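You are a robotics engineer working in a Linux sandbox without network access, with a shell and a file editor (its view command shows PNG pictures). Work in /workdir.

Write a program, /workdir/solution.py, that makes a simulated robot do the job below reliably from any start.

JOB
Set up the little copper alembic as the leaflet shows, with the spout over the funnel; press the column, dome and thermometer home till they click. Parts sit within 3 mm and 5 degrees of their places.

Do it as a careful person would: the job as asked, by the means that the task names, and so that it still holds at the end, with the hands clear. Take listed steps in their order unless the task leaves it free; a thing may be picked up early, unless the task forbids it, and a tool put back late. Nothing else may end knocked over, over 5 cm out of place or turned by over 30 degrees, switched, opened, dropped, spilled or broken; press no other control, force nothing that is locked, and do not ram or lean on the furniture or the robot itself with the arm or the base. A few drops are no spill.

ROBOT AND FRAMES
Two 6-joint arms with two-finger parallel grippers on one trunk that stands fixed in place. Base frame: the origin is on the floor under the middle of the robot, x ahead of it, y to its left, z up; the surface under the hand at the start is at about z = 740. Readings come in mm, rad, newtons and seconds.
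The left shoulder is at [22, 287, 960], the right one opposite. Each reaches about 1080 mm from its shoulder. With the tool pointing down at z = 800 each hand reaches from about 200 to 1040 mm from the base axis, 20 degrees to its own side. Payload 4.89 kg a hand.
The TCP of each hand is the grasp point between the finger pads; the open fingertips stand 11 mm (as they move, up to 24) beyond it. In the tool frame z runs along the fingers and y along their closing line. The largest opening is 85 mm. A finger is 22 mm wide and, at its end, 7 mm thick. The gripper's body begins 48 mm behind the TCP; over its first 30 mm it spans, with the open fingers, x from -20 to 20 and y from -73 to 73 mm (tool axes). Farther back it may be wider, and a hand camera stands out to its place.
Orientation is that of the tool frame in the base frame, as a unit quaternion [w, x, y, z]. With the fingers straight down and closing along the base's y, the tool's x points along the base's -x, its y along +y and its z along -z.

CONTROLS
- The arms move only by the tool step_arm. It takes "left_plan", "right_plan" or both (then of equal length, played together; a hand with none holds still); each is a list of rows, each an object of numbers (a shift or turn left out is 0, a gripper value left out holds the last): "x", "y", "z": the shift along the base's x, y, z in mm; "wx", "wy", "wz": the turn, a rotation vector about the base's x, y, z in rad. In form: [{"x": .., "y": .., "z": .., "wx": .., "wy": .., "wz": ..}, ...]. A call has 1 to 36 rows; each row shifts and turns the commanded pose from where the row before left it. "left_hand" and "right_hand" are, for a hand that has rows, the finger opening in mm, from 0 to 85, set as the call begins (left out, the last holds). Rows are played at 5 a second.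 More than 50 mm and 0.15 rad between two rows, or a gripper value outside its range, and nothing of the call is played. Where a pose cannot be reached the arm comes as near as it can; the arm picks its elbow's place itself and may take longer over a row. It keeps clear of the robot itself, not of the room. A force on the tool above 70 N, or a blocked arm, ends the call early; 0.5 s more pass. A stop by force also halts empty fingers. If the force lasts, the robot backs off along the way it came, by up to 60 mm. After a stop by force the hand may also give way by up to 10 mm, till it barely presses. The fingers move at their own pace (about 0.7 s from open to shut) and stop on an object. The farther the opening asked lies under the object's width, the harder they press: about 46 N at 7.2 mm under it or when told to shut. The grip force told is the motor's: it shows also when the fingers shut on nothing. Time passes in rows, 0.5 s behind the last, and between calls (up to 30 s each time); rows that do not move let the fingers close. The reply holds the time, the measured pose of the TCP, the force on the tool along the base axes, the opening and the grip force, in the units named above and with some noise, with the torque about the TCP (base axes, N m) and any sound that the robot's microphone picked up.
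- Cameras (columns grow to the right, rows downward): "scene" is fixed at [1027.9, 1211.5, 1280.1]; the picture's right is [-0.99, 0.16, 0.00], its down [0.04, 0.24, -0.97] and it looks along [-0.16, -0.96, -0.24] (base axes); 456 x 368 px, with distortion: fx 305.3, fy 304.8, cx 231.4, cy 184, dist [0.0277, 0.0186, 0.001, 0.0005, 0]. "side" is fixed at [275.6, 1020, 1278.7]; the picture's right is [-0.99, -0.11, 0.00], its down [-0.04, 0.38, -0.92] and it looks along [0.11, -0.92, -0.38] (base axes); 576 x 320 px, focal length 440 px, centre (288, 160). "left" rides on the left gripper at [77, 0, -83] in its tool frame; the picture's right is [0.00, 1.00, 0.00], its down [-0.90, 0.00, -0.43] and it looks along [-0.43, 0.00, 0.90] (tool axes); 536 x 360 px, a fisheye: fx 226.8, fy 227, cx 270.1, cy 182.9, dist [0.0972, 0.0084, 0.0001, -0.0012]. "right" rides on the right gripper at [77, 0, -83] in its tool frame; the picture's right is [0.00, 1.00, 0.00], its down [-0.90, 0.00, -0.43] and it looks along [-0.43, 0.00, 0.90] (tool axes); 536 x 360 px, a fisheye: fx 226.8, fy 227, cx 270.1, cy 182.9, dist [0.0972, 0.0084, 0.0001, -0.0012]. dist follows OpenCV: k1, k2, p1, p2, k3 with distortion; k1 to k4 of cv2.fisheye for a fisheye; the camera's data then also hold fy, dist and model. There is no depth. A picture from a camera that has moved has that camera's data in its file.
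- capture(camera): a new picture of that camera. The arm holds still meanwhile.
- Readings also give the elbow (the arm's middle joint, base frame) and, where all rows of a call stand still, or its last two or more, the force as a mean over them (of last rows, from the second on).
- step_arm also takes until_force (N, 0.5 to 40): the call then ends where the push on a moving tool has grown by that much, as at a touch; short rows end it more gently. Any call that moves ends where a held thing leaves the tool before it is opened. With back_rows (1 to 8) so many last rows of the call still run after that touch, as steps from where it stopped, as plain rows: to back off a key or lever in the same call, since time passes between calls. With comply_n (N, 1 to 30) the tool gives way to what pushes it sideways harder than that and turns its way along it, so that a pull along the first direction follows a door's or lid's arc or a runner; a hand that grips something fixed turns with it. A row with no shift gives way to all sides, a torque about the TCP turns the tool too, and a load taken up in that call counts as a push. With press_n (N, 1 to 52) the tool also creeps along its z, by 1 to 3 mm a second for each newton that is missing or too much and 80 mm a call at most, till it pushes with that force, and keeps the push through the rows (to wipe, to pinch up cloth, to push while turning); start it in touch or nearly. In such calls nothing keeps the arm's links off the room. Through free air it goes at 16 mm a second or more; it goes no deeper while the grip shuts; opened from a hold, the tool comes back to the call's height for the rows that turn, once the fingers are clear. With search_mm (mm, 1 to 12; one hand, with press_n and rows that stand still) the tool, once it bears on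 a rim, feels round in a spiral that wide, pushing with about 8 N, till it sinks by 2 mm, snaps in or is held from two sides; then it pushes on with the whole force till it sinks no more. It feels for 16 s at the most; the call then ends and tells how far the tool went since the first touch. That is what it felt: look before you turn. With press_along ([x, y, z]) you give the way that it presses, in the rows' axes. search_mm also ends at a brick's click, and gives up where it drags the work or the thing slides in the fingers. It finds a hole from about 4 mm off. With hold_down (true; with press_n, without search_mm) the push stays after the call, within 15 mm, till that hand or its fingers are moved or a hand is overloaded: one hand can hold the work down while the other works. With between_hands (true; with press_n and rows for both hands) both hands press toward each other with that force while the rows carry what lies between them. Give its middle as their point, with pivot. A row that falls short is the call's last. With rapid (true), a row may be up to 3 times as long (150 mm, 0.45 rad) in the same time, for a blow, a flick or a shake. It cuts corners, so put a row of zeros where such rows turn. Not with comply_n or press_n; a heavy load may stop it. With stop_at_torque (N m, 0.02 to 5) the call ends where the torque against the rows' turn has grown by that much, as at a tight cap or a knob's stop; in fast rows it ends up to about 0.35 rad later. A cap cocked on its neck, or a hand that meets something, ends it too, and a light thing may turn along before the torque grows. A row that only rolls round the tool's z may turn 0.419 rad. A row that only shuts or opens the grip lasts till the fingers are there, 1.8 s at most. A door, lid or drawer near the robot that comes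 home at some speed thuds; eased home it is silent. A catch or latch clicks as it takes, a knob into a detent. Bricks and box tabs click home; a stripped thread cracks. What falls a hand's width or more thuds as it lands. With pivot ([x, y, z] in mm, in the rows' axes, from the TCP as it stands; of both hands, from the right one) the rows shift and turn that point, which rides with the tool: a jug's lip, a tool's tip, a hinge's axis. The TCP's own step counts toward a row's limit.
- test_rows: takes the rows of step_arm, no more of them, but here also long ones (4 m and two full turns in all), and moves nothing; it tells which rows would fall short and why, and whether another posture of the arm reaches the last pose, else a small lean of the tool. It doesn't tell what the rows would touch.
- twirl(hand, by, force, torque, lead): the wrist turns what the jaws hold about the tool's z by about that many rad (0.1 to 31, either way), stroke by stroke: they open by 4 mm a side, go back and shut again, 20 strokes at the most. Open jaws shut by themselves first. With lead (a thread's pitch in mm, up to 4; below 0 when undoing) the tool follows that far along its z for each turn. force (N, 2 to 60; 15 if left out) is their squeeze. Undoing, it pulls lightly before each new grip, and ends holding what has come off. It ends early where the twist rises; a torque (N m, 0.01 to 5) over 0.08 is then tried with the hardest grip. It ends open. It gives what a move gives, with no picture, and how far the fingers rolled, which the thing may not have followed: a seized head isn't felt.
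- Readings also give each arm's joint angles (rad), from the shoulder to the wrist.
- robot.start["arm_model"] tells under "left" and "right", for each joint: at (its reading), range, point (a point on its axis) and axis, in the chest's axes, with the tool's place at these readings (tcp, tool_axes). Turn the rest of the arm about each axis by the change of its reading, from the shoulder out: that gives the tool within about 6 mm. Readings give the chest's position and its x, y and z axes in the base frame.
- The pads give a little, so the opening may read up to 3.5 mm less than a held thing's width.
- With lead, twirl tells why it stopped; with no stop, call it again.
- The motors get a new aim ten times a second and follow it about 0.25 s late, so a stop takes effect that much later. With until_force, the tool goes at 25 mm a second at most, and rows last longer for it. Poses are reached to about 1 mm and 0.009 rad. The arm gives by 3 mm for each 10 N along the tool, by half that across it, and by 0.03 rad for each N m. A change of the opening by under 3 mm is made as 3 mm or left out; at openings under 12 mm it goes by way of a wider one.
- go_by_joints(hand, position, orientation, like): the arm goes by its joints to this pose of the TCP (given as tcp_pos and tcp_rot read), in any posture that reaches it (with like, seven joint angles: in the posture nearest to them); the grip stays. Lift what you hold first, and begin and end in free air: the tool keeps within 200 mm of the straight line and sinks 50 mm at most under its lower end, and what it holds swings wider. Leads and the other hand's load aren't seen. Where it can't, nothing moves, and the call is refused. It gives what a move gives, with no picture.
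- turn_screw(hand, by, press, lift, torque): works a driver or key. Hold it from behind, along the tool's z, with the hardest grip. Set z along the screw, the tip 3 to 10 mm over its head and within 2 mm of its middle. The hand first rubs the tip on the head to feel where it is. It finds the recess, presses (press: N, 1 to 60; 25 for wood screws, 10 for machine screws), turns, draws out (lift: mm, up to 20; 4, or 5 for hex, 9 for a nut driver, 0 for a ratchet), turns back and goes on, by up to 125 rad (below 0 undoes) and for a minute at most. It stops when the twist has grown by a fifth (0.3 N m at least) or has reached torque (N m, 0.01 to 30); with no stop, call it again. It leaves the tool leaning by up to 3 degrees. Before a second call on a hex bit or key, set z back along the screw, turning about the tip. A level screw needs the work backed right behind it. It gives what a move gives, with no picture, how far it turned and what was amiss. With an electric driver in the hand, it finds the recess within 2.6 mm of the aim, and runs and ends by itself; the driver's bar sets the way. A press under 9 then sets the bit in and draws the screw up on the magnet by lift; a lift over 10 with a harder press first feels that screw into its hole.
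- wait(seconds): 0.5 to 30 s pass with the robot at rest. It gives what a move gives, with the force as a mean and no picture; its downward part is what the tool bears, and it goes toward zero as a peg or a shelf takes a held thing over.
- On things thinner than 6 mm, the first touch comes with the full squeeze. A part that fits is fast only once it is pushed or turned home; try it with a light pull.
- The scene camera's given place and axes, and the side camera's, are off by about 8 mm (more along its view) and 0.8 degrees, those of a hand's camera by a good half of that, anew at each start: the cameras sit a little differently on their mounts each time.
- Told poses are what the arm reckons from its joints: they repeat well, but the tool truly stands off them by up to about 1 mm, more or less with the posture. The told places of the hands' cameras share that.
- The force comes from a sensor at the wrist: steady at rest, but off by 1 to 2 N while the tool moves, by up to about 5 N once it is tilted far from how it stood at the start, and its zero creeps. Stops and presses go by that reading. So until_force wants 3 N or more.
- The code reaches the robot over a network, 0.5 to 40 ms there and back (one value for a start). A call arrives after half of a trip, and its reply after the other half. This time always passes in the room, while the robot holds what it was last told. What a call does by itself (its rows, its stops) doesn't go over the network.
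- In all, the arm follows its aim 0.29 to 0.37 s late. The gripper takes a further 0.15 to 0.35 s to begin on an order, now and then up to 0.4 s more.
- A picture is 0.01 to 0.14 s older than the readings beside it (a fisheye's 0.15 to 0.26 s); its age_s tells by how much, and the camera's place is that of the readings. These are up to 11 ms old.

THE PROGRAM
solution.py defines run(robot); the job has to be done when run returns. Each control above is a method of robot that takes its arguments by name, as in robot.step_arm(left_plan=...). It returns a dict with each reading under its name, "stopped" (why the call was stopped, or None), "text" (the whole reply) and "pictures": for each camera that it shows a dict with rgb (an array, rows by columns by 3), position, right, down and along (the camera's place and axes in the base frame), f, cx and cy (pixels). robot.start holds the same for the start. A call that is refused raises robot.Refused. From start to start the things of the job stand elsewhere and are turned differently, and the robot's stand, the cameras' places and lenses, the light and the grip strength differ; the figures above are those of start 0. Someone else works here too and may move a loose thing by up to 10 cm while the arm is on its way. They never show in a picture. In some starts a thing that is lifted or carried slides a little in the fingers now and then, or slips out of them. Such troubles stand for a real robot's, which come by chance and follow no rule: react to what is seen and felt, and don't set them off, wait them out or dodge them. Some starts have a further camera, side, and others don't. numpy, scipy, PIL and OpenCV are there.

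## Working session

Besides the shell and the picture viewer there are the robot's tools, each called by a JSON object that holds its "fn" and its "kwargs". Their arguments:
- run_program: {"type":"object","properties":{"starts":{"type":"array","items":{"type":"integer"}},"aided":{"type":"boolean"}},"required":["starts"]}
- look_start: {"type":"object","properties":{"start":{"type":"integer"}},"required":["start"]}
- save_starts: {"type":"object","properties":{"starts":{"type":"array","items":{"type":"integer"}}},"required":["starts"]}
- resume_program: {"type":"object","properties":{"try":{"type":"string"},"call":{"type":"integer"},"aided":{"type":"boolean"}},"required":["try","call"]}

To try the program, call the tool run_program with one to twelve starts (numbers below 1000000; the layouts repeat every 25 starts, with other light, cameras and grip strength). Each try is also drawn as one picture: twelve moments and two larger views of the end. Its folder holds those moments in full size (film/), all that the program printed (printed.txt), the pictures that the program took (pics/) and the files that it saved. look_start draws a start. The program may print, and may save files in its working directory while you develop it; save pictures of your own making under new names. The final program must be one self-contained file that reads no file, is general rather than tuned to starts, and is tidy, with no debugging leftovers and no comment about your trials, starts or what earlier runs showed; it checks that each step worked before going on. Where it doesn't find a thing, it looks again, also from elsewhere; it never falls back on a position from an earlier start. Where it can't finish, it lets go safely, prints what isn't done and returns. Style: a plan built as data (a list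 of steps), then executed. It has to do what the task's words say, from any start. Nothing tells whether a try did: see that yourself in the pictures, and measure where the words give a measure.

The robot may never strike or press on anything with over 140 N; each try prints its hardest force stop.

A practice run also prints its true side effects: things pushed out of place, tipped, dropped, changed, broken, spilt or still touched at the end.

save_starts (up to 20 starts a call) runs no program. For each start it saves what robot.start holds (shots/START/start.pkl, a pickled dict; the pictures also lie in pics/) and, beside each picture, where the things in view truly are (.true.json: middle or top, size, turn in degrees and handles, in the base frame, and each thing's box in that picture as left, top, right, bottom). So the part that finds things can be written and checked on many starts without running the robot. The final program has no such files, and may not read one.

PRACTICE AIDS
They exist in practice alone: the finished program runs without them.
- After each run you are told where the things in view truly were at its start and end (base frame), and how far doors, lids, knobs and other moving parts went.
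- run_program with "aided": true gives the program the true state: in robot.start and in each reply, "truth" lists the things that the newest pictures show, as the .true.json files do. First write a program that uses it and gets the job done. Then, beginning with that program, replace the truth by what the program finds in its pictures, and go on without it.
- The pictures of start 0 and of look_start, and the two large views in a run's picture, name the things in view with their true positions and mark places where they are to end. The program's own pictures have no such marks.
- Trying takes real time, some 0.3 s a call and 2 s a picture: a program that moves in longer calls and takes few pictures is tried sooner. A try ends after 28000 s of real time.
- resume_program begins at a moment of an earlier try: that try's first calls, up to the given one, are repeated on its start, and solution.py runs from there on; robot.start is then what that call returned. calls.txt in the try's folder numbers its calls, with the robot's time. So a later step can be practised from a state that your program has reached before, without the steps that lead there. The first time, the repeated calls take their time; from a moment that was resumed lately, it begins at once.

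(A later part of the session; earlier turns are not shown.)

```bash
cd /workdir; ls; wc -l src/*.py hooks.py mishaps.py; cat build.sh
```

```text
build.sh
dev.py
e1.py
e2.py
e3.py
e4.py
e5.py
e6.py
e7.py
e8.py
hooks.py
mishaps.py
pics
runs
shots
solution.py
src
start0
tmp
tools.py
xk.py
xlib.py
   76 src/a_geom.py
  126 src/b_solid.py
  205 src/c_kit.py
  135 src/d_arm.py
  202 src/e_view.py
  221 src/f_find.py
  133 src/g_hand.py
  214 src/h_table.py
  293 src/i_job.py
   73 hooks.py
   27 mishaps.py
 1705 total
#!/bin/sh
# build.sh [extra files]: the program, with development files behind it
cd /workdir; cat src/*.py "$@" > solution.py
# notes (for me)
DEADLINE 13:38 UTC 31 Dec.
```

```bash
cd /workdir; cat src/a_geom.py src/b_solid.py src/c_kit.py
```

```text
"""Sets up the little copper alembic. Lengths are in mm, forces in N, poses are 4 x 4 matrices."""
import itertools
import re
from dataclasses import dataclass, replace
from functools import cache, cached_property

import cv2
import numpy as np
from numpy.lib.stride_tricks import sliding_window_view
from scipy.sparse.csgraph import shortest_path
from scipy.spatial import cKDTree
from scipy.spatial.transform import Rotation

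# ---------------------------------------------------------------- poses

EX, EY, UP = np.eye(3)


def dot(a, b):
    return np.sum(a * b, axis=-1)


def norm(v):
    return np.linalg.norm(v, axis=-1)


def unit(v):
    return v / (norm(v)[..., None] + 1e-12)


def angle(a, b):
    return np.degrees(np.arccos(np.clip(dot(unit(a), unit(b)), -1, 1)))


def pose(position=(0, 0, 0), rotation=np.eye(3)):
    T = np.eye(4)
    T[:3, :3], T[:3, 3] = rotation, position
    return T


def turn(axis, degrees):
    return pose(rotation=Rotation.from_rotvec(np.radians(degrees) * axis).as_matrix())


def swing(a, b):
    """The shortest turn that takes direction a to direction b."""
    axis = np.cross(a, b)
    return turn(unit(axis if norm(axis) > 1e-9 else np.cross(a, [.6, .8, .1])), angle(a, b))


def inv(T):
    return pose(-T[:3, :3].T @ T[:3, 3], T[:3, :3].T)


def apply(T, points):
    """Points moved by a pose, or by each of a stack of poses."""
    moved = np.asarray(points, float) @ np.swapaxes(T[..., :3, :3], -1, -2)
    return moved + (T[:3, 3] if T.ndim == 2 else T[:, None, :3, 3])


def raised(T, height):
    return pose(height * UP) @ T


def backed(T, distance):
    return T @ pose(-distance * UP)


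def nudged(T, step):
    """T shifted by step[:3] and turned about its origin by the rotation vector step[3:]."""
    return pose(T[:3, 3] + step[:3], Rotation.from_rotvec(step[3:]).as_matrix() @ T[:3, :3])


def difference(T, origin):
    """The step by which origin has to be nudged to become T."""
    return np.r_[T[:3, 3] - origin[:3, 3], Rotation.from_matrix(T[:3, :3] @ origin[:3, :3].T).as_rotvec()]

# ---------------------------------------------------------------- shapes


class Lathe:
    """A surface of revolution about z. The (radius, height) profile has the material on its left."""

    def __init__(self, profile, frame=np.eye(4), rims=True):
        self.profile, self.frame, self.back, self.rims = np.array(profile, float), frame, inv(frame), rims
        self.start, self.run = self.profile[:-1], np.diff(self.profile, axis=0)
        self.length = norm(self.run)
        self.normal = np.c_[self.run[:, 1], -self.run[:, 0]] / self.length[:, None]
        self.creased = dot(self.normal[1:], self.normal[:-1]) < 0.6

    def outline(self, eye, spacing):
        """Points, tangents and weights of the silhouettes and creases for an eye; hidden ones included."""
        eye = apply(self.back, eye)
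        far, bearing = np.hypot(*eye[:2]) + 1e-9, np.arctan2(eye[1], eye[0])
        lean = dot(self.normal, [0, eye[2]] - self.start)
        slope = self.normal[:, 0] * far
        flank = np.flatnonzero(np.abs(lean) < np.abs(slope))
        which, share = spread(np.maximum(np.round(self.length[flank] / spacing), 1).astype(int))
        face = np.tile(flank[which], 2)
        theta = np.repeat([1, -1], len(which)) * np.arccos(-lean[face] / slope[face])
        rz = self.start[face] + np.tile(share, 2)[:, None] * self.run[face]
        along = np.c_[self.run[face] / self.length[face, None], np.zeros(len(face))]
        weight = np.minimum(self.length[face] / spacing, 1)
        if self.rims:
            face, share = spread(np.ceil(2 * np.pi * self.profile[1:-1, 0] / spacing).astype(int))
            around = 2 * np.pi * share
            front = [slope[f] * np.cos(around) + lean[f] > 0 for f in (face, face + 1)]
            border = front[0] != front[1]
            keep = border | (front[0] & self.creased[face])
            theta, rz = np.r_[theta, around[keep]], np.r_[rz, self.profile[face[keep] + 1]]
            along = np.r_[along, np.tile([0, 0, 1.], (keep.sum(), 1))]
            weight = np.r_[weight, np.where(border[keep], 1, 0.35)]
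        c, s = np.cos(theta + bearing), np.sin(theta + bearing)
        tangent = np.c_[along[:, 0] * c - along[:, 2] * s, along[:, 0] * s + along[:, 2] * c, along[:, 1]]
        return apply(self.frame, np.c_[rz[:, 0] * c, rz[:, 0] * s, rz[:, 1]]), tangent @ self.frame[:3, :3].T, weight

    def hides(self, points, eye):
        p = apply(self.back, points)
        v = unit(apply(self.back, eye) - p)
        dr, dz = self.run[:, 0], np.where(self.run[:, 1] == 0, 1e-3, self.run[:, 1])
        g, h = self.start[:, 0] * dz + dr * (p[:, 2:] - self.start[:, 1]), dr * v[:, 2:]
        a = dz ** 2 * (1 - v[:, 2:] ** 2) - h ** 2 + 1e-15
        b = dz ** 2 * np.sum(p[:, :2] * v[:, :2], axis=1, keepdims=True) - g * h
        c = dz ** 2 * np.sum(p[:, :2] ** 2, axis=1, keepdims=True) - g ** 2
        square = b * b - a * c
        root, hit = np.sqrt(np.maximum(square, 0)), False
        for t in ((root - b) / a, (-root - b) / a):
            share = (p[:, 2:] + t * v[:, 2:] - self.start[:, 1]) / dz
            hit = hit | ((square > 0) & (t > 0.8) & (share >= 0) & (share <= 1))
        return hit.any(axis=1)

    def skin(self, spacing):
        """Points spread over the surface."""
        face, share = spread(np.ceil(self.length / spacing).astype(int))
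        rz = np.r_[self.start[face] + share[:, None] * self.run[face], self.profile]
        ring, share = spread(np.maximum(np.ceil(2 * np.pi * rz[:, 0] / spacing), 1).astype(int))
        around = 2 * np.pi * share
        return apply(self.frame, np.c_[rz[ring, 0] * np.cos(around), rz[ring, 0] * np.sin(around), rz[ring, 1]])


class Block:
    """A box between two corners; its outline is that of its top."""

    def __init__(self, low, high, frame=np.eye(4)):
        self.low, self.high = np.minimum(low, high).astype(float), np.maximum(low, high).astype(float)
        self.frame, self.back = frame, inv(frame)

    def at(self, T):
        return Block(self.low, self.high, T @ self.frame)

    def grown(self, margin):
        return Block(self.low - margin, self.high + margin, self.frame)

    def outline(self, eye, spacing):
        (x0, y0, _), (x1, y1, z) = self.low, self.high
        corners = np.array([[x0, y0, z], [x1, y0, z], [x1, y1, z], [x0, y1, z], [x0, y0, z]])
        run = np.diff(corners, axis=0)
        side, share = spread(np.ceil(norm(run) / spacing).astype(int))
        points = corners[side] + share[:, None] * run[side]
        return apply(self.frame, points), unit(run[side]) @ self.frame[:3, :3].T, np.ones(len(side))

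    def hides(self, points, eye):
        p = apply(self.back, points)
        v = apply(self.back, eye) - p + 1e-9
        t0, t1 = (self.low - p) / v, (self.high - p) / v
        return np.maximum(np.minimum(t0, t1).max(axis=1), 0.005) < np.minimum(np.maximum(t0, t1).min(axis=1), 1)

    def skin(self, spacing):
        """Points spread through the box."""
        axes = [np.linspace(a, b, int((b - a) / spacing) + 2) for a, b in zip(self.low, self.high)]
        return apply(self.frame, grid(*axes))

    def distance(self, points):
        d = np.abs(apply(self.back, points) - (self.low + self.high) / 2) - (self.high - self.low) / 2
        return norm(np.maximum(d, 0)) + np.minimum(d.max(axis=-1), 0)


def grid(*axes):
    return np.stack(np.meshgrid(*axes, indexing="ij"), axis=-1).reshape(-1, len(axes)).astype(float)


def spread(counts):
    """For items cut into so many pieces each: every piece's item, and its middle as a share of that item."""
    item = np.repeat(np.arange(len(counts)), counts)
    return item, (np.arange(len(item)) - (np.cumsum(counts) - counts)[item] + 0.5) / counts[item]


def tube(radius, *path):
    path = np.array(path, float)
    return [Lathe([(radius, 0), (radius, norm(b - a))], pose(a) @ swing(UP, b - a), rims=False)
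            for a, b in zip(path, path[1:])]


def hidden(points, eye, things):
    """Which points the things, each (shapes, pose), hide from the eye."""
    result = np.zeros(len(points), bool)
    for shapes, T in things:
        back = inv(T)
        local, local_eye = apply(back, points), apply(back, eye)
        for shape in shapes:
            result |= shape.hides(local, local_eye)
    return result


# ---------------------------------------------------------------- the kit and the plan

DOWN = pose(rotation=np.diag([-1., 1, -1]))
SLANTS = range(-165, 181, 15)


def fingertip(gap):
    """How far the fingertips stand beyond the TCP at an opening."""
    return 11 + 57 * (np.sqrt(1 - (0.643 - (85 - gap) / 114) ** 2) - 0.766)


@dataclass(eq=False)
class Grip:
    """A round stretch of a part, so wide, that the fingertips pass by `reach` when they hold it at `point`. Slanted
    fingers pass its axis by `bite` at the most."""
    point: tuple
    width: float
    reach: float
    frame: object = None
    dislike: float = 0
    bite: float = 99

    @property
    def opening(self):
        return min(self.width + 24, 85)

    def grasp(self, slant):
        sin, cos = np.sin(np.radians(slant)), np.cos(np.radians(slant))
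        aside = max(self.reach * abs(sin) + 11 * abs(cos) - self.bite, 0) * np.sign(round(sin, 3))
        return pose(self.point + aside * EX) @ turn(EY, slant) @ backed(DOWN, fingertip(self.width) - self.reach)

    @cached_property
    def grasps(self):
        """Tool poses in the part's frame, by slant and by bearing."""
        frame = np.eye(4) if self.frame is None else self.frame
        return np.array([[frame @ turn(UP, bearing) @ self.grasp(slant) for bearing in range(0, 360, 15)]
                         for slant in SLANTS])


@dataclass(eq=False)
class Part:
    """A loose part. A keyed one is not the same all round, though its first `body` shapes may be."""
    name: str
    colour: str
    shapes: list
    grips: list
    keyed: bool = False
    body: int = None
    stands: bool = True

    @property
    def round(self):
        return not self.keyed or self.body is not None

    def __post_init__(self):
        shallow = [replace(grip, reach=grip.reach / 3, bite=4.5, dislike=grip.dislike + 12) for grip in self.grips]
        self.grips = self.grips + shallow

    @cached_property
    def skin(self):
        return np.concatenate([shape.skin(4) for shape in self.shapes])

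    @cached_property
    def hull(self):
        return np.concatenate([shape.skin(10) for shape in self.shapes])

    @cached_property
    def core(self):
        return np.concatenate([shape.skin(6) for shape in self.shapes[:self.body]])

    @cached_property
    def middle(self):
        return (self.core.min(axis=0) + self.core.max(axis=0)) / 2

    @cached_property
    def radius(self):
        return norm(self.core - self.middle).max()

    @cached_property
    def height(self):
        return np.ptp(self.skin[:, 2])

    def on_floor(self, attitude):
        """The pose with that attitude over the point of the floor under the part's middle."""
        T = attitude @ pose(-self.middle)
        return raised(T, -apply(T, self.core)[:, 2].min())

    def resting_tilt(self, tilt):
        """The tilt that the part falls to when it is let go of at a tilt."""
        def centre_height(degrees):
            return apply(self.on_floor(turn(EY, degrees)), self.skin.mean(axis=0))[2]

        while (lower := min((tilt, tilt - 3, tilt + 3), key=centre_height)) != tilt:
            tilt = lower
        return tilt


BURNER = Part("burner", "brass", [
    Lathe([(0, 0), (22, 0), (22, 20.5), (18.8, 26), (4, 28.6), (4, 35.5), (2.4, 35.5), (2.4, 42), (0, 42)])],
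    [Grip((0, 0, 16), 44, 5)])
TRIVET = Part("trivet", "iron", [
    Lathe([(42, 52), (45.9, 52), (45.9, 62), (40.2, 62), (40.2, 52), (42, 52)]),
    Lathe([(42, 0), (43.9, 0), (43.9, 12), (40, 12), (40, 0), (42, 0)])],
    [Grip((0, 43, 57), 7, 10), Grip((0, 42, 6), 5, 7, dislike=20)])
POT = Part("pot", "copper", [
    Lathe([(0, 0), (36.5, 0), (36.5, 7), (47.4, 7), (52.5, 15.6), (54.7, 23), (55.8, 33.4), (53.4, 47.3), (48.7, 56.2),
           (43.8, 62.9), (35.8, 68.9), (35.8, 90), (33.2, 90), (33.2, 68), (26.8, 68), (26.8, 66), (45, 56), (53, 32),
           (35, 9), (0, 9)])],
    [Grip((0, 0, 80), 72, 8)])
SIEVE = Part("sieve", "white", [
    Lathe([(0, 0), (30.4, 0), (30.4, 2.7), (2.5, 2.7), (2.5, 23.5), (6.9, 23.5), (6.9, 35.2), (2, 38), (0, 38)])],
    [Grip((0, 0, 30), 13.5, 8), Grip((0, 0, 1.5), 61, 8, dislike=20)])
COLUMN = Part("column", "copper", [
    Lathe([(29, 0), (30, 0), (30, 12), (37, 12), (37, 15), (35, 15), (35, 52), (32.5, 52), (32.5, 15), (28.2, 15),
           (28.2, 0), (29, 0)])],
    [Grip((0, 0, 33), 70, 14)])
DOME = Part("dome", "copper", [
    Lathe([(0, 40), (28, 20), (28, 0), (29.8, 0), (29.8, 12), (35.8, 12), (41.8, 19), (44.6, 29.7), (43.9, 36),
           (39.6, 46), (23.4, 60), (10.4, 66.1), (10.4, 87), (8.5, 87), (8.5, 60), (0, 60)])],
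    [Grip((0, 0, 78), 20.5, 8)])
FLASK = Part("flask", "blue", [
    Lathe([(0, 0), (21.8, 0), (21.8, 35.4), (10.3, 49.8), (10.3, 62), (7.5, 62), (7.5, 50), (0, 50)])],
    [Grip((0, 0, 27), 43.5, 10), Grip((0, 0, 57), 20.6, 7, dislike=14)])
STAND = Part("stand", "iron", [
    Lathe([(0, 0), (29.6, 0), (29.6, 8.7), (7.7, 8.7), (7.7, 96.2), (36.8, 96.2), (36.8, 106), (35, 106), (35, 101),
           (0, 101)])],
    [Grip((0, 0, 101), 74, 12), Grip((0, 0, 55), 15.4, 9, dislike=10)])
FUNNEL = Part("funnel", "steel", [
    Lathe([(0, 0), (4, 0), (6.3, 3), (6.3, 13.5), (9.7, 13.5), (20.3, 26.5), (20.3, 36), (18, 36), (18, 27), (6.5, 14),
           (5.4, 14), (5.4, 14.3), (0, 14.3)])],
    [Grip((0, 0, 31), 41, 7), Grip((0, 0, 8), 12.6, 6, dislike=20)], stands=False)
COOLER = Part("cooler", "copper", [
    Lathe([(0, 0), (31.5, 0), (32.7, 3.4), (32.7, 70), (30.2, 70), (30.2, 4), (0, 4)]),
    Lathe([(0, 64), (10.5, 64), (10.5, 85), (8.6, 85), (8.6, 66), (0, 66)]),
    *tube(3, (33, 0, 22), (67, 0, 18), (70, 0, 15), (70, 0, 4))],
    [Grip((0, 0, 58), 66, 12), Grip((0, 0, 40), 66, 12, dislike=10)], keyed=True, body=2)
NECK = Part("swan neck", "copper", [
    Lathe([(0, 0), (5.2, 0), (5.2, 14), (8.5, 14), (8.5, 22), (6, 22), (6, 48), (7, 48), (7, 62), (3, 62), (3, 50),
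           (0, 50)]),
    Lathe([(0, 0), (5.2, 0), (5.2, 14), (8.5, 14), (8.5, 22), (6, 22)], pose((155.7, 0, -72))),
    *tube(6, (6, 0, 35.3), (32, 0, 42.4), (56, 0, 46), (128, 0, 25.4), (143, 0, 18.7), (153, 0, 4.3), (155.7, 0, -5),
          (155.7, 0, -50))],
    [Grip((0, 0, 0), 11.6, 10, pose((50, 0, 45)) @ turn(EY, 90)),
     Grip((0, 0, 0), 11.6, 10, pose((92, 0, 35.7)) @ turn(EY, 106), dislike=8),
     Grip((0, 0, 0), 11.8, 10, pose((155.7, 0, -24)), dislike=16)], keyed=True, stands=False)
THERMOMETER = Part("thermometer", "white", [
    Lathe([(0, 0), (1.1, 0), (2.2, 2.7), (2.2, 18), (16, 18), (16, 29), (0, 29)])],
    [Grip((0, 0, 23), 32, 6), Grip((0, 0, 7), 4.6, 6, dislike=20)], stands=False)
PLAINEST_FIRST = [POT, DOME, COLUMN, COOLER, TRIVET, STAND, FLASK, BURNER, NECK, SIEVE, FUNNEL, THERMOMETER]


@dataclass(eq=False)
class Step:
    """Seat a part at a place and heading in the slab's frame. It goes `depth` into a ring of the slab or into the
    part that it is `on`, where it has some play, and then is in the way of the parts that it stands `over`."""
    part: Part
    place: tuple
    depth: float
    on: Part = None
    over: Part = None
    play: float = 0
    heading: float = 0
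    click: bool = False
    flat_top: bool = False

    def pose(self, slab):
        return slab @ pose(self.place) @ turn(UP, self.heading)


PLAN = [
    Step(BURNER, (15, 70, 0), 7),
    Step(TRIVET, (15, 70, 0), 7, over=BURNER),
    Step(POT, (15, 70, 55), 7, on=TRIVET, play=2),
    Step(SIEVE, (15, 70, 123), 22, on=POT, play=1),
    Step(COLUMN, (15, 70, 133), 12, on=POT, over=SIEVE, play=0.5, click=True),
    Step(DOME, (15, 70, 173), 12, on=COLUMN, play=0.5, click=True),
    Step(FLASK, (-40, -85, 0), 7),
    Step(STAND, (30, -85, 0), 7),
    Step(FUNNEL, (-40, -85, 48), 14, on=FLASK, play=0.3),
    Step(COOLER, (30, -85, 100), 6, on=STAND, over=FUNNEL, play=1, heading=180),
    Step(NECK, (15, 70, 245), 15, on=DOME, over=COOLER, play=1.5, heading=-84.5),
    Step(THERMOMETER, (15, 70, 292), 15, on=NECK, click=True, flat_top=True),
]
STEP_OF = {step.part: step for step in PLAN}

# The workplace, in the frame of the slab's top: x away from the robot, y to its left.
SLAB = Block((-85, -150, -22), (85, 150, 0))
BOARD = Block((-225, -400, -32), (115, 400, -22))
TABLE = Block((-270, -520, -200), (545, 520, -32))
SCREENS = [Block((-68, -700, -200), (700, -490, 1200)), Block((530, -700, -200), (700, 560, 1200)),
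           Block((-100, -700, 850), (700, 560, 1200))]
TOWEL_RAIL = [Block((-495, -540, 678), (700, -516, 702)), Block((-495, -540, 678), (-460, -516, 1300)),
              Block((-150, -550, 410), (700, -500, 705))]
SHIRT = Block((160, 275, -32), (390, 500, 90))
RINGS = [(15, 70, 44.7), (15, 70, 22.7), (30, -85, 30.7), (-40, -85, 22.7)]
FITTINGS = [Lathe([(r + 3, -1), (r + 3, 7), (r, 7), (r, -1)], pose((x, y, 0))) for x, y, r in RINGS] + [
    Lathe([(r, -22), (r, top), (r - 6, top), (r - 6, -22)], pose((x, y, 0)))
    for x, y, r, top in [(-85, -330, 14.5, -6), (-170, -260, 9.5, -4), (-170, 0, 11.5, 68), (-170, -156, 11.5, -6)]]
FITTINGS_SKIN = np.concatenate([shape.skin(4) for shape in FITTINGS])
NECK_REST = pose((-170, 0, 54)) @ turn(UP, -90)
LEAFLET = Block((-153, -210, -60), (153, 210, 0), pose((-19, 0, 132)) @ turn(EY, -60))
ROBOT_BODY = [Block((-400, -620, 0), (175, 620, 800)), Block((-400, -80, 0), (20, 80, 2000)),
              Block((-150, -120, 1400), (50, 120, 1600))]
```

```bash
cd /workdir; cat src/d_arm.py src/e_view.py
```

```text
# ---------------------------------------------------------------- the arms and their room

SHOULDER = np.array([60, -420, 960.])
JOINT_LOW, JOINT_HIGH = np.array([-2.0, -1.6, 0.35, -1.1, 0.4, -3.0]), np.array([2.0, 1.9, 2.72, 4.7, 2.74, 3.0])
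JOINT_WEIGHT = np.array([500, 500, 350, 250, 250, 70.])
TRAVEL_MARGIN, WORK_MARGIN, STANDOFF, HOVER = 10, 2, 70, 55


def gripper_balls(gap):
    """The gripper and its camera as balls (x, y, z, radius) in the tool frame; the first 20 are the pads."""
    tip, y = fingertip(gap), gap / 2
    pad = [(x, y + r, tip - z, r) for z, r, xs in [(3.5, 3.5, (-8, 0, 8)), (10, 4.5, (-7, 0, 7)), (19, 6.5, (-5, 5)),
                                                   (30, 6.5, (-5, 5))] for x in xs]
    links = [(x, y + out, tip - z, r) for out, z, r in [(15, 42, 13), (22, 58, 15)] for x in (-6, 6)]
    links += [(0, 50, -55, 21), (0, 48, -75, 22), (0, 22, -70, 24)]
    body = [(0, 0, -68, 22), (0, 0, -105, 40), (0, 0, -140, 44), (-38, 0, -100, 25), (48, 0, -104, 24),
            (80, 0, -98, 32)]
    flip = [1, -1, 1, 1]
    return np.r_[pad, np.multiply(pad, flip), links, np.multiply(links, flip), body]


class Arm:
    """Kinematics of one arm; the left one is the mirror image of the right one."""

    def __init__(self, side):
        self.flip = np.array([1, -1 if side == "left" else 1, 1, 1.])
        self.home = self.solve(pose(np.array([270, -320, 1060]) * self.flip[:3]) @ DOWN)

    def solve(self, T):
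        """Joint angles for tool poses; NaN where they are out of reach."""
        T = T * self.flip * self.flip[:, None]
        x, a = T[..., :3, 0], T[..., :3, 2]
        wrist = T[..., :3, 3] - 242 * a - SHOULDER
        with np.errstate(invalid="ignore"):
            pan = np.arctan2(wrist[..., 1], wrist[..., 0]) - np.arcsin(134 / norm(wrist[..., :2]))
            u = np.stack([np.cos(pan), np.sin(pan), 0 * pan], axis=-1)
            pitch = np.arctan2(-dot(a, u), -a[..., 2])
            d = np.cos(pitch)[..., None] * u - np.sin(pitch)[..., None] * UP
            out, up = dot(wrist - 100 * d, u), (wrist - 100 * d)[..., 2]
            bend = np.arccos((out ** 2 + up ** 2 - 425 ** 2 - 392 ** 2) / (2 * 425 * 392))
            lift = np.arctan2(out, up) - np.arctan2(392 * np.sin(bend), 425 + 392 * np.cos(bend))
            q = np.stack([pan, lift, bend, lift + bend - pitch, np.arccos(dot(a, np.cross(UP, u))),
                          np.arctan2(dot(np.cross(x, d), a), -dot(d, x))], axis=-1)
        return q

    def pose(self, q):
        """Tool poses, and the links as balls (centres, radii), for a stack of joint angles."""
        pan, lift, bend, wrist, yaw, roll = (q[:, k, None] for k in range(6))
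        u = np.cos(pan) * EX + np.sin(pan) * EY
        n, pitch = np.cross(UP, u), lift + bend - wrist
        upper, fore = (np.sin(t) * u + np.cos(t) * UP for t in (lift, lift + bend))
        d = np.cos(pitch) * u - np.sin(pitch) * UP
        a = np.cos(yaw) * n - np.sin(yaw) * (np.cos(pitch) * UP + np.sin(pitch) * u)
        x = -d * np.cos(roll) + np.cross(d, a) * np.sin(roll)
        elbow = SHOULDER + 7 * n + 425 * upper
        cuff = elbow + 392 * fore
        knuckle = cuff + 127 * n + 100 * d
        T = np.tile(np.eye(4), (len(q), 1, 1))
        T[:, :3] = np.stack([x, np.cross(a, x), a, knuckle + 242 * a], axis=-1)
        balls = [(SHOULDER + s * n, 72) for s in (0, 80, 150)] + [(SHOULDER - 100 * UP + 0 * n, 85)]
        balls += [(SHOULDER + 138 * n + s * upper, 62) for s in range(70, 400, 55)]
        balls += [(elbow + s * n, 63) for s in (0, 70, 140)] + [(elbow + s * fore, 50) for s in range(60, 380, 42)]
        balls += [(cuff + s * n, 50) for s in (-20, 20, 60, 100)]
        balls += [(knuckle - s * d, 50) for s in (110, 70, 35)] + [(knuckle + s * a, 50) for s in (-20, 20, 60)]
        centres, radii = zip(*balls)
        return T * self.flip * self.flip[:, None], np.stack(centres, axis=1) * self.flip[:3], np.array(radii)

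    def cloud(self, q):
        """The whole arm in one posture, as points within 85 mm of which it lies."""
        T, links, _ = self.pose(q[None])
        return cKDTree(np.r_[links[0], apply(T[0], gripper_balls(85)[:, :3] * [1, 0.5, 1])]), 85


class Room:
    """What one arm has to keep clear of, with its fingers at an opening and perhaps a load (points, tool frame)."""

    def __init__(self, arm, gap, blocks, clouds, load=None):
        self.arm, self.blocks, self.clouds = arm, blocks, clouds
        self.balls = gripper_balls(gap)
        if load is not None:
            self.balls = np.r_[self.balls, np.c_[load, np.full(len(load), 6)]]

    def clearance(self, q):
        """The least distance to anything, up to 30, for each of a stack of joint angles; -99 out of range."""
        result = np.full(len(q), -99.)
        valid = ((q > JOINT_LOW) & (q < JOINT_HIGH)).all(axis=1)
        if valid.any():
            T, links, radii = self.arm.pose(q[valid])
            tool = apply(T, self.balls[:, :3])
            own = norm(tool[:, 20:40, None] - links[:, None, :20]) - self.balls[20:40, 3, None] - radii[:20]
            centres, radii = np.concatenate([links[:, 4:], tool], axis=1), np.r_[radii[4:], self.balls[:, 3]]
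            apart = np.min([block.distance(centres) for block in self.blocks], axis=0)
            for tree, thickness in self.clouds:
                apart = np.minimum(apart, tree.query(centres, distance_upper_bound=thickness + 90, eps=.05)[0] - thickness)
            result[valid] = np.minimum(np.minimum((apart - radii).min(axis=1), own.min(axis=(1, 2)) - 15), 30)
        return result

    def clearance_at(self, T):
        return self.clearance(self.arm.solve(T.reshape(-1, 4, 4)))

    def route(self, start, goal, margin, detour):
        """A short chain of postures from start to goal with free straight legs between them, or None."""
        ends = np.array([start, goal])
        first, last = self.arm.pose(ends)[0]
        between = self.arm.pose(np.linspace(start, goal, 5))[0]
        stops = [raised(T, h) for T in between for h in (30, 60, 100, 160, 240, 340)]
        stops += [raised(T, max(first[2, 3], last[2, 3]) - T[2, 3] + h) for T in (first, last) for h in (0, 30)]
        stops += [pose((-100, 0, h)) @ T for T in between for h in (40, 140)]
        stops += [nudged(first, share * difference(last, first)) for share in (0.25, 0.5, 0.75)]
        scatter = np.random.default_rng(detour).normal(size=(70, 6)) * detour / JOINT_WEIGHT
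        nodes = np.r_[self.arm.solve(np.array(stops)), np.linspace(start, goal, 70) + scatter, [self.arm.home]]
        nodes = np.r_[ends, nodes[self.clearance(nodes) > margin]]
        length, slack = norm((nodes[:, None] - nodes) * JOINT_WEIGHT), self.clearance(nodes)
        cost, free = length + 30, set()
        for _ in range(400):
            before = shortest_path(cost, indices=1, return_predecessors=True)[1]
            if before[0] < 0:
                break
            chain = [0]
            while chain[-1] != 1:
                chain.append(before[chain[-1]])
            for a, b in zip(chain, chain[1:]):
                if (a, b) not in free:
                    count = int(length[a, b] / 12) + 3
                    gain = np.linspace(0, 0.06 * length[a, b], count)
                    needed = np.minimum(np.minimum(slack[a] + gain, slack[b] + gain[::-1]), margin) - 1
                    if (self.clearance(np.linspace(nodes[a], nodes[b], count)) < needed).any():
                        cost[a, b] = cost[b, a] = np.inf
                        break
                    free.add((a, b))
            else:
                return nodes[chain]
        return None


# ---------------------------------------------------------------- measuring in pictures


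def camera_axes(picture):
    return Rotation.from_matrix(np.array([picture[k] for k in ("right", "down", "along")]).T).as_matrix()


def finger_blocks(gap):
    """What the gripper hides from its own camera."""
    tip, y = fingertip(gap), gap / 2
    return [Block((-21, -75, -100), (21, 75, -46))] + [block for s in (1, -1) for block in (
        Block((-12.5, s * (y - 1), tip + 1.5), (12.5, s * (y + 14), tip - 40)),
        Block((-20, s * (y - 6), tip - 36), (20, s * (y + 38), -50)))]


class View:
    """One picture of a hand's fisheye camera."""

    def __init__(self, picture, hand):
        self.hand, self.tool = hand, hand.tool
        self.rgb = np.asarray(picture["rgb"], np.float32)
        self.focal, self.centre = np.array([picture["f"], picture["fy"]]), np.array([picture["cx"], picture["cy"]])
        self.distortion = np.r_[picture["dist"][::-1], 1]
        axes = camera_axes(picture)
        self.told = pose(hand.tool[:3, 3] + axes @ hand.lever, axes)
        self.fingers = (finger_blocks(hand.gap), hand.tool)
        self.telling = np.ones(self.rgb.shape[:2], np.float32)

    @property
    def pose(self):
        return self.told @ self.hand.mount

    @property
    def eye(self):
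        return self.pose[:3, 3]

    def project(self, points):
        p = apply(inv(self.pose), points)
        r = np.hypot(p[..., 0], p[..., 1]) + 1e-9
        theta = np.minimum(np.arctan2(r, p[..., 2]), 1.5)
        return self.centre + self.focal * p[..., :2] * (theta * np.polyval(self.distortion, theta ** 2) / r)[..., None]

    def inside(self, uv):
        height, width = self.rgb.shape[:2]
        return ((uv > 3) & (uv < [width - 4, height - 4])).all(axis=-1) & (norm(uv - self.centre) < 0.5 * width)

    def sees(self, points, others):
        seen = self.inside(self.project(points))
        seen[seen] = ~hidden(points[seen], self.eye, [self.fingers, *others])
        return seen

    def trace(self, shapes, T, others=(), pixels=3.5):
        """The visible outline of shapes at a pose: its points, their pixels, its normals in the picture, weights."""
        eye = apply(inv(T), self.eye)
        spacing = pixels * norm(eye) / self.focal[0]
        points, tangents, weight = (np.concatenate(a) for a in zip(*(s.outline(eye, spacing) for s in shapes)))
        points, tangents = apply(T, points), tangents @ T[:3, :3].T
        seen = self.sees(points, [(shapes, T), *others])
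        points, uv = points[seen], self.project(points[seen])
        return points, uv, unit(self.project(points + 0.1 * tangents[seen]) - uv)[:, ::-1] * [1, -1], weight[seen]

    def discount(self, shapes, T):
        """Notes that edges along the outline of a known thing tell nothing about other things."""
        for u, v in self.trace(shapes, T, pixels=2)[1].round().astype(int).tolist():
            cv2.circle(self.telling, (u, v), 1, 0.15, -1)

    def slope(self, points, uv, normal):
        """By how many pixels points move along the normals for each mm along x, y and z."""
        return dot(self.project(points + 0.1 * np.eye(3)[:, None]) - uv, normal).T / 0.1

    def edges(self, uv, normal, reach, warm=False):
        """How far along the normals edges lie, within about `reach` pixels, and how surely. With warm, only edges
        count whose inner side is the more yellow."""
        if not len(uv):
            return np.zeros(0), np.zeros(0)
        steps = np.arange(-np.ceil(3.3 * reach) - 2, np.ceil(3.3 * reach) + 2.1) * 0.75
        line, aside = uv[:, None] + steps[:, None] * normal[:, None], normal[:, None, ::-1] * [0.9, -0.9]
        colour = sum(sample(self.rgb, line + k * aside) for k in (-1, 0, 1)) / 3
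        change = norm(colour[:, 2:] - colour[:, :-2])
        a, b, c = change[:, :-2], change[:, 1:-1], change[:, 2:]
        peak = (b > a) & (b >= c)
        offset = steps[2:-2] + 0.375 * np.where(peak, (a - c) / (a - 2 * b + c - 1e-6), 0)
        contrast = b / (colour[:, 2:-2].mean(axis=2) + 40)
        share = peak * contrast ** 2 / (contrast ** 2 + 0.15 ** 2) * np.exp(-0.5 * (offset / reach) ** 2)
        if warm:
            warmth = (colour[..., 0] - colour[..., 2]) / (colour[..., 0] + colour[..., 2] + 10)
            share = share * (warmth[:, :-4] - warmth[:, 4:] > 0.02)
        total = share.sum(axis=1)
        return (share * offset).sum(axis=1) / (total + 1e-6), total / (total + 0.2)


def sample(image, uv):
    return cv2.remap(image, uv.astype(np.float32), None, cv2.INTER_LINEAR, borderMode=cv2.BORDER_REPLICATE)


ROUGH, FINE = (4, 3, 2.4, 2, 1.4, 1.4, 1, 0.7), (2, 1.4, 1.4, 1, 1, 0.7, 0.7, 0.7)
COARSE = (4, 4, 3, 3, 2) + FINE


def fit(shapes, T, views, others=(), reaches=COARSE, stiffness=np.zeros((6, 6))):
    """The pose near T at which the outline of shapes lies on edges in all views; stiffness ties it to T."""
    start = T
    for reach in reaches:
        normal_matrix = stiffness + np.diag([.03, .03, .03, 300, 300, 300])
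        pull = stiffness @ difference(start, T)
        for view in views:
            points, uv, normal, weight = view.trace(shapes, T, others)
            offset, trust = view.edges(uv, normal, reach)
            slope = view.slope(points, uv, normal)
            rows = np.c_[slope, np.cross(points - T[:3, 3], slope)]
            weighted = rows.T * (weight * trust / (1 + (offset / reach) ** 2))
            normal_matrix, pull = normal_matrix + weighted @ rows, pull + weighted @ offset
        T = nudged(T, np.linalg.solve(normal_matrix, pull))
    return T


def support(shapes, T, views, others=()):
    """The share of the visible outline that lies on edges, and how many pixels of outline are visible."""
    found = total = 0
    for view in views:
        _, uv, normal, weight = view.trace(shapes, T, others)
        weight = weight * view.telling[tuple(uv.round().astype(int).T[::-1])]
        found, total = found + weight @ view.edges(uv, normal, 0.6)[1], total + weight.sum()
    return found / (total + 3), 3.5 * total


def slab_marks(view, slab):
    """The outline of the slab's top and of its rings, with normals that point away from stone and brass."""
    around = np.radians(np.arange(0, 360, 7.5))
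    radial = np.c_[np.cos(around), np.sin(around), 0 * around]
    corners = np.array([[[x, y, z] + (r + out) * radial for x, y, r in RINGS]
                        for out, z in [(0.2, 0), (0, 7.3), (2.1, 7.3), (2.9, 0)]]).reshape(4, -1, 3)
    rim, along, _ = Block(-np.array([84, 149, 1]), (84, 149, 0)).outline(None, 6)
    along = np.r_[np.tile(np.cross(UP, radial), (len(RINGS), 1)), along] @ slab[:3, :3].T
    corners, rim = apply(slab, corners), apply(slab, rim)
    base = np.r_[corners[0], rim]
    normal = unit(view.project(base + 0.1 * along) - view.project(base))[:, ::-1] * [1, -1]
    each = np.arange(corners.shape[1])
    across = dot(view.project(corners), normal[each])
    outward = np.sign(dot(view.project(1.01 * rim - 0.01 * slab[:3, 3]) - view.project(rim), normal[len(each):]))
    points = np.r_[corners[across.argmax(axis=0), each], corners[across.argmin(axis=0), each], rim]
    normal = np.r_[normal[each], -normal[each], normal[len(each):] * outward[:, None]]
    return points, normal, np.arange(len(points)) >= 2 * len(each)


def calibrate(slab, views, hands):
    """Finds where the slab lies and how the cameras sit on their mounts. Returns the slab's pose and the share of
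    its marks that are seen where they should be."""
    for reach in (9, 9, 7, 7, 5, 5, 4, 4, 3, 3, 2, 2, 2, 1.4, 1.4, 1, 1, 1, 0.7, 0.7, 0.7):
        stiffness = np.r_[[1e-3, 1e-3, 1e-3, 1], np.tile([.01, .01, .005, 3e3, 3e3, 3e3], len(hands))]
        normal_matrix = np.diag(stiffness)
        pull = -stiffness * np.r_[np.zeros(4), np.ravel([difference(hand.mount, np.eye(4)) for hand in hands])]
        trusts = []
        for view in views:
            points, normal, on_rim = slab_marks(view, slab)
            use = view.sees(points, []) & (on_rim | (reach < 4))
            points, normal, uv = points[use], normal[use], view.project(points[use])
            offset, trust = view.edges(uv, normal, reach, warm=True)
            slope = view.slope(points, uv, normal)
            rows = np.zeros((len(uv), len(pull)))
            rows[:, :4] = np.c_[slope, np.cross(points - slab[:3, 3], slope)[:, 2]]
            if view.hand in hands:
                k, axes = 4 + 6 * hands.index(view.hand), view.told[:3, :3]
                rows[:, k:k + 6] = -np.c_[slope @ axes, np.cross(points - view.eye, slope) @ axes]
            weighted = rows.T * (trust / (1 + (offset / reach) ** 2))
            normal_matrix, pull = normal_matrix + weighted @ rows, pull + weighted @ offset
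            trusts.append(trust)
        step = np.linalg.solve(normal_matrix, pull)
        slab = nudged(slab, np.r_[step[:3], 0, 0, step[3]])
        for hand, change in zip(hands, step[4:].reshape(-1, 6)):
            hand.mount = nudged(hand.mount, change)
    return slab, np.mean(np.concatenate(trusts + [[0]]))


def find_slab(views):
    """Lays the pictures flat and looks for the pale slab on the grey board on the wooden table."""
    cell, half = 8, 100
    grid = np.stack(np.meshgrid(*[cell * np.arange(-half, half + 1.)] * 2, [0.], indexing="ij"), axis=-1)[:, :, 0]
    centre = np.array([600, 0, 760])
    kinds, count = 0, 1e-3
    for view in views:
        seen = view.sees((grid + centre).reshape(-1, 3), []).reshape(grid.shape[:2])
        r, g, b = np.moveaxis(np.log(sample(cv2.blur(view.rgb, (3, 3)), view.project(grid + centre)) + 8), -1, 0)
        level = np.median(g[seen]) if seen.any() else 0
        board, wood = (r - b < 0.1) & (r - b > -0.5), r - b > 0.36
        kinds = kinds + np.dstack([board, wood, ~wood & (r - b > 0) & (g > level)]) * seen[..., None]
        count = count + seen[..., None]
    kinds = (kinds / count).astype(np.float32)
    window = grid[half - 70:half + 71, half - 70:half + 71]
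    padded, best = np.pad(kinds, ((70, 70), (70, 70), (0, 0))), (-np.inf, None)
    for heading in range(-80, 81, 2):
        local = apply(turn(UP, -heading), window)
        slab, board = SLAB.distance(local - 10 * UP) < 0, BOARD.distance(local - 27 * UP) < 0
        around = (BOARD.distance(local - 27 * UP) < 45) & ~board
        template = np.dstack([1. * board - 2. * slab - around, around - 1. * board, 3. * slab - 0.5 * board])
        score = cv2.matchTemplate(padded, template.astype(np.float32), cv2.TM_CCORR)
        if score.max() > best[0]:
            place = grid[np.unravel_index(score.argmax(), score.shape)] + centre + 12 * UP
            best = score.max(), pose(place) @ turn(UP, heading)
    return best[1]
```

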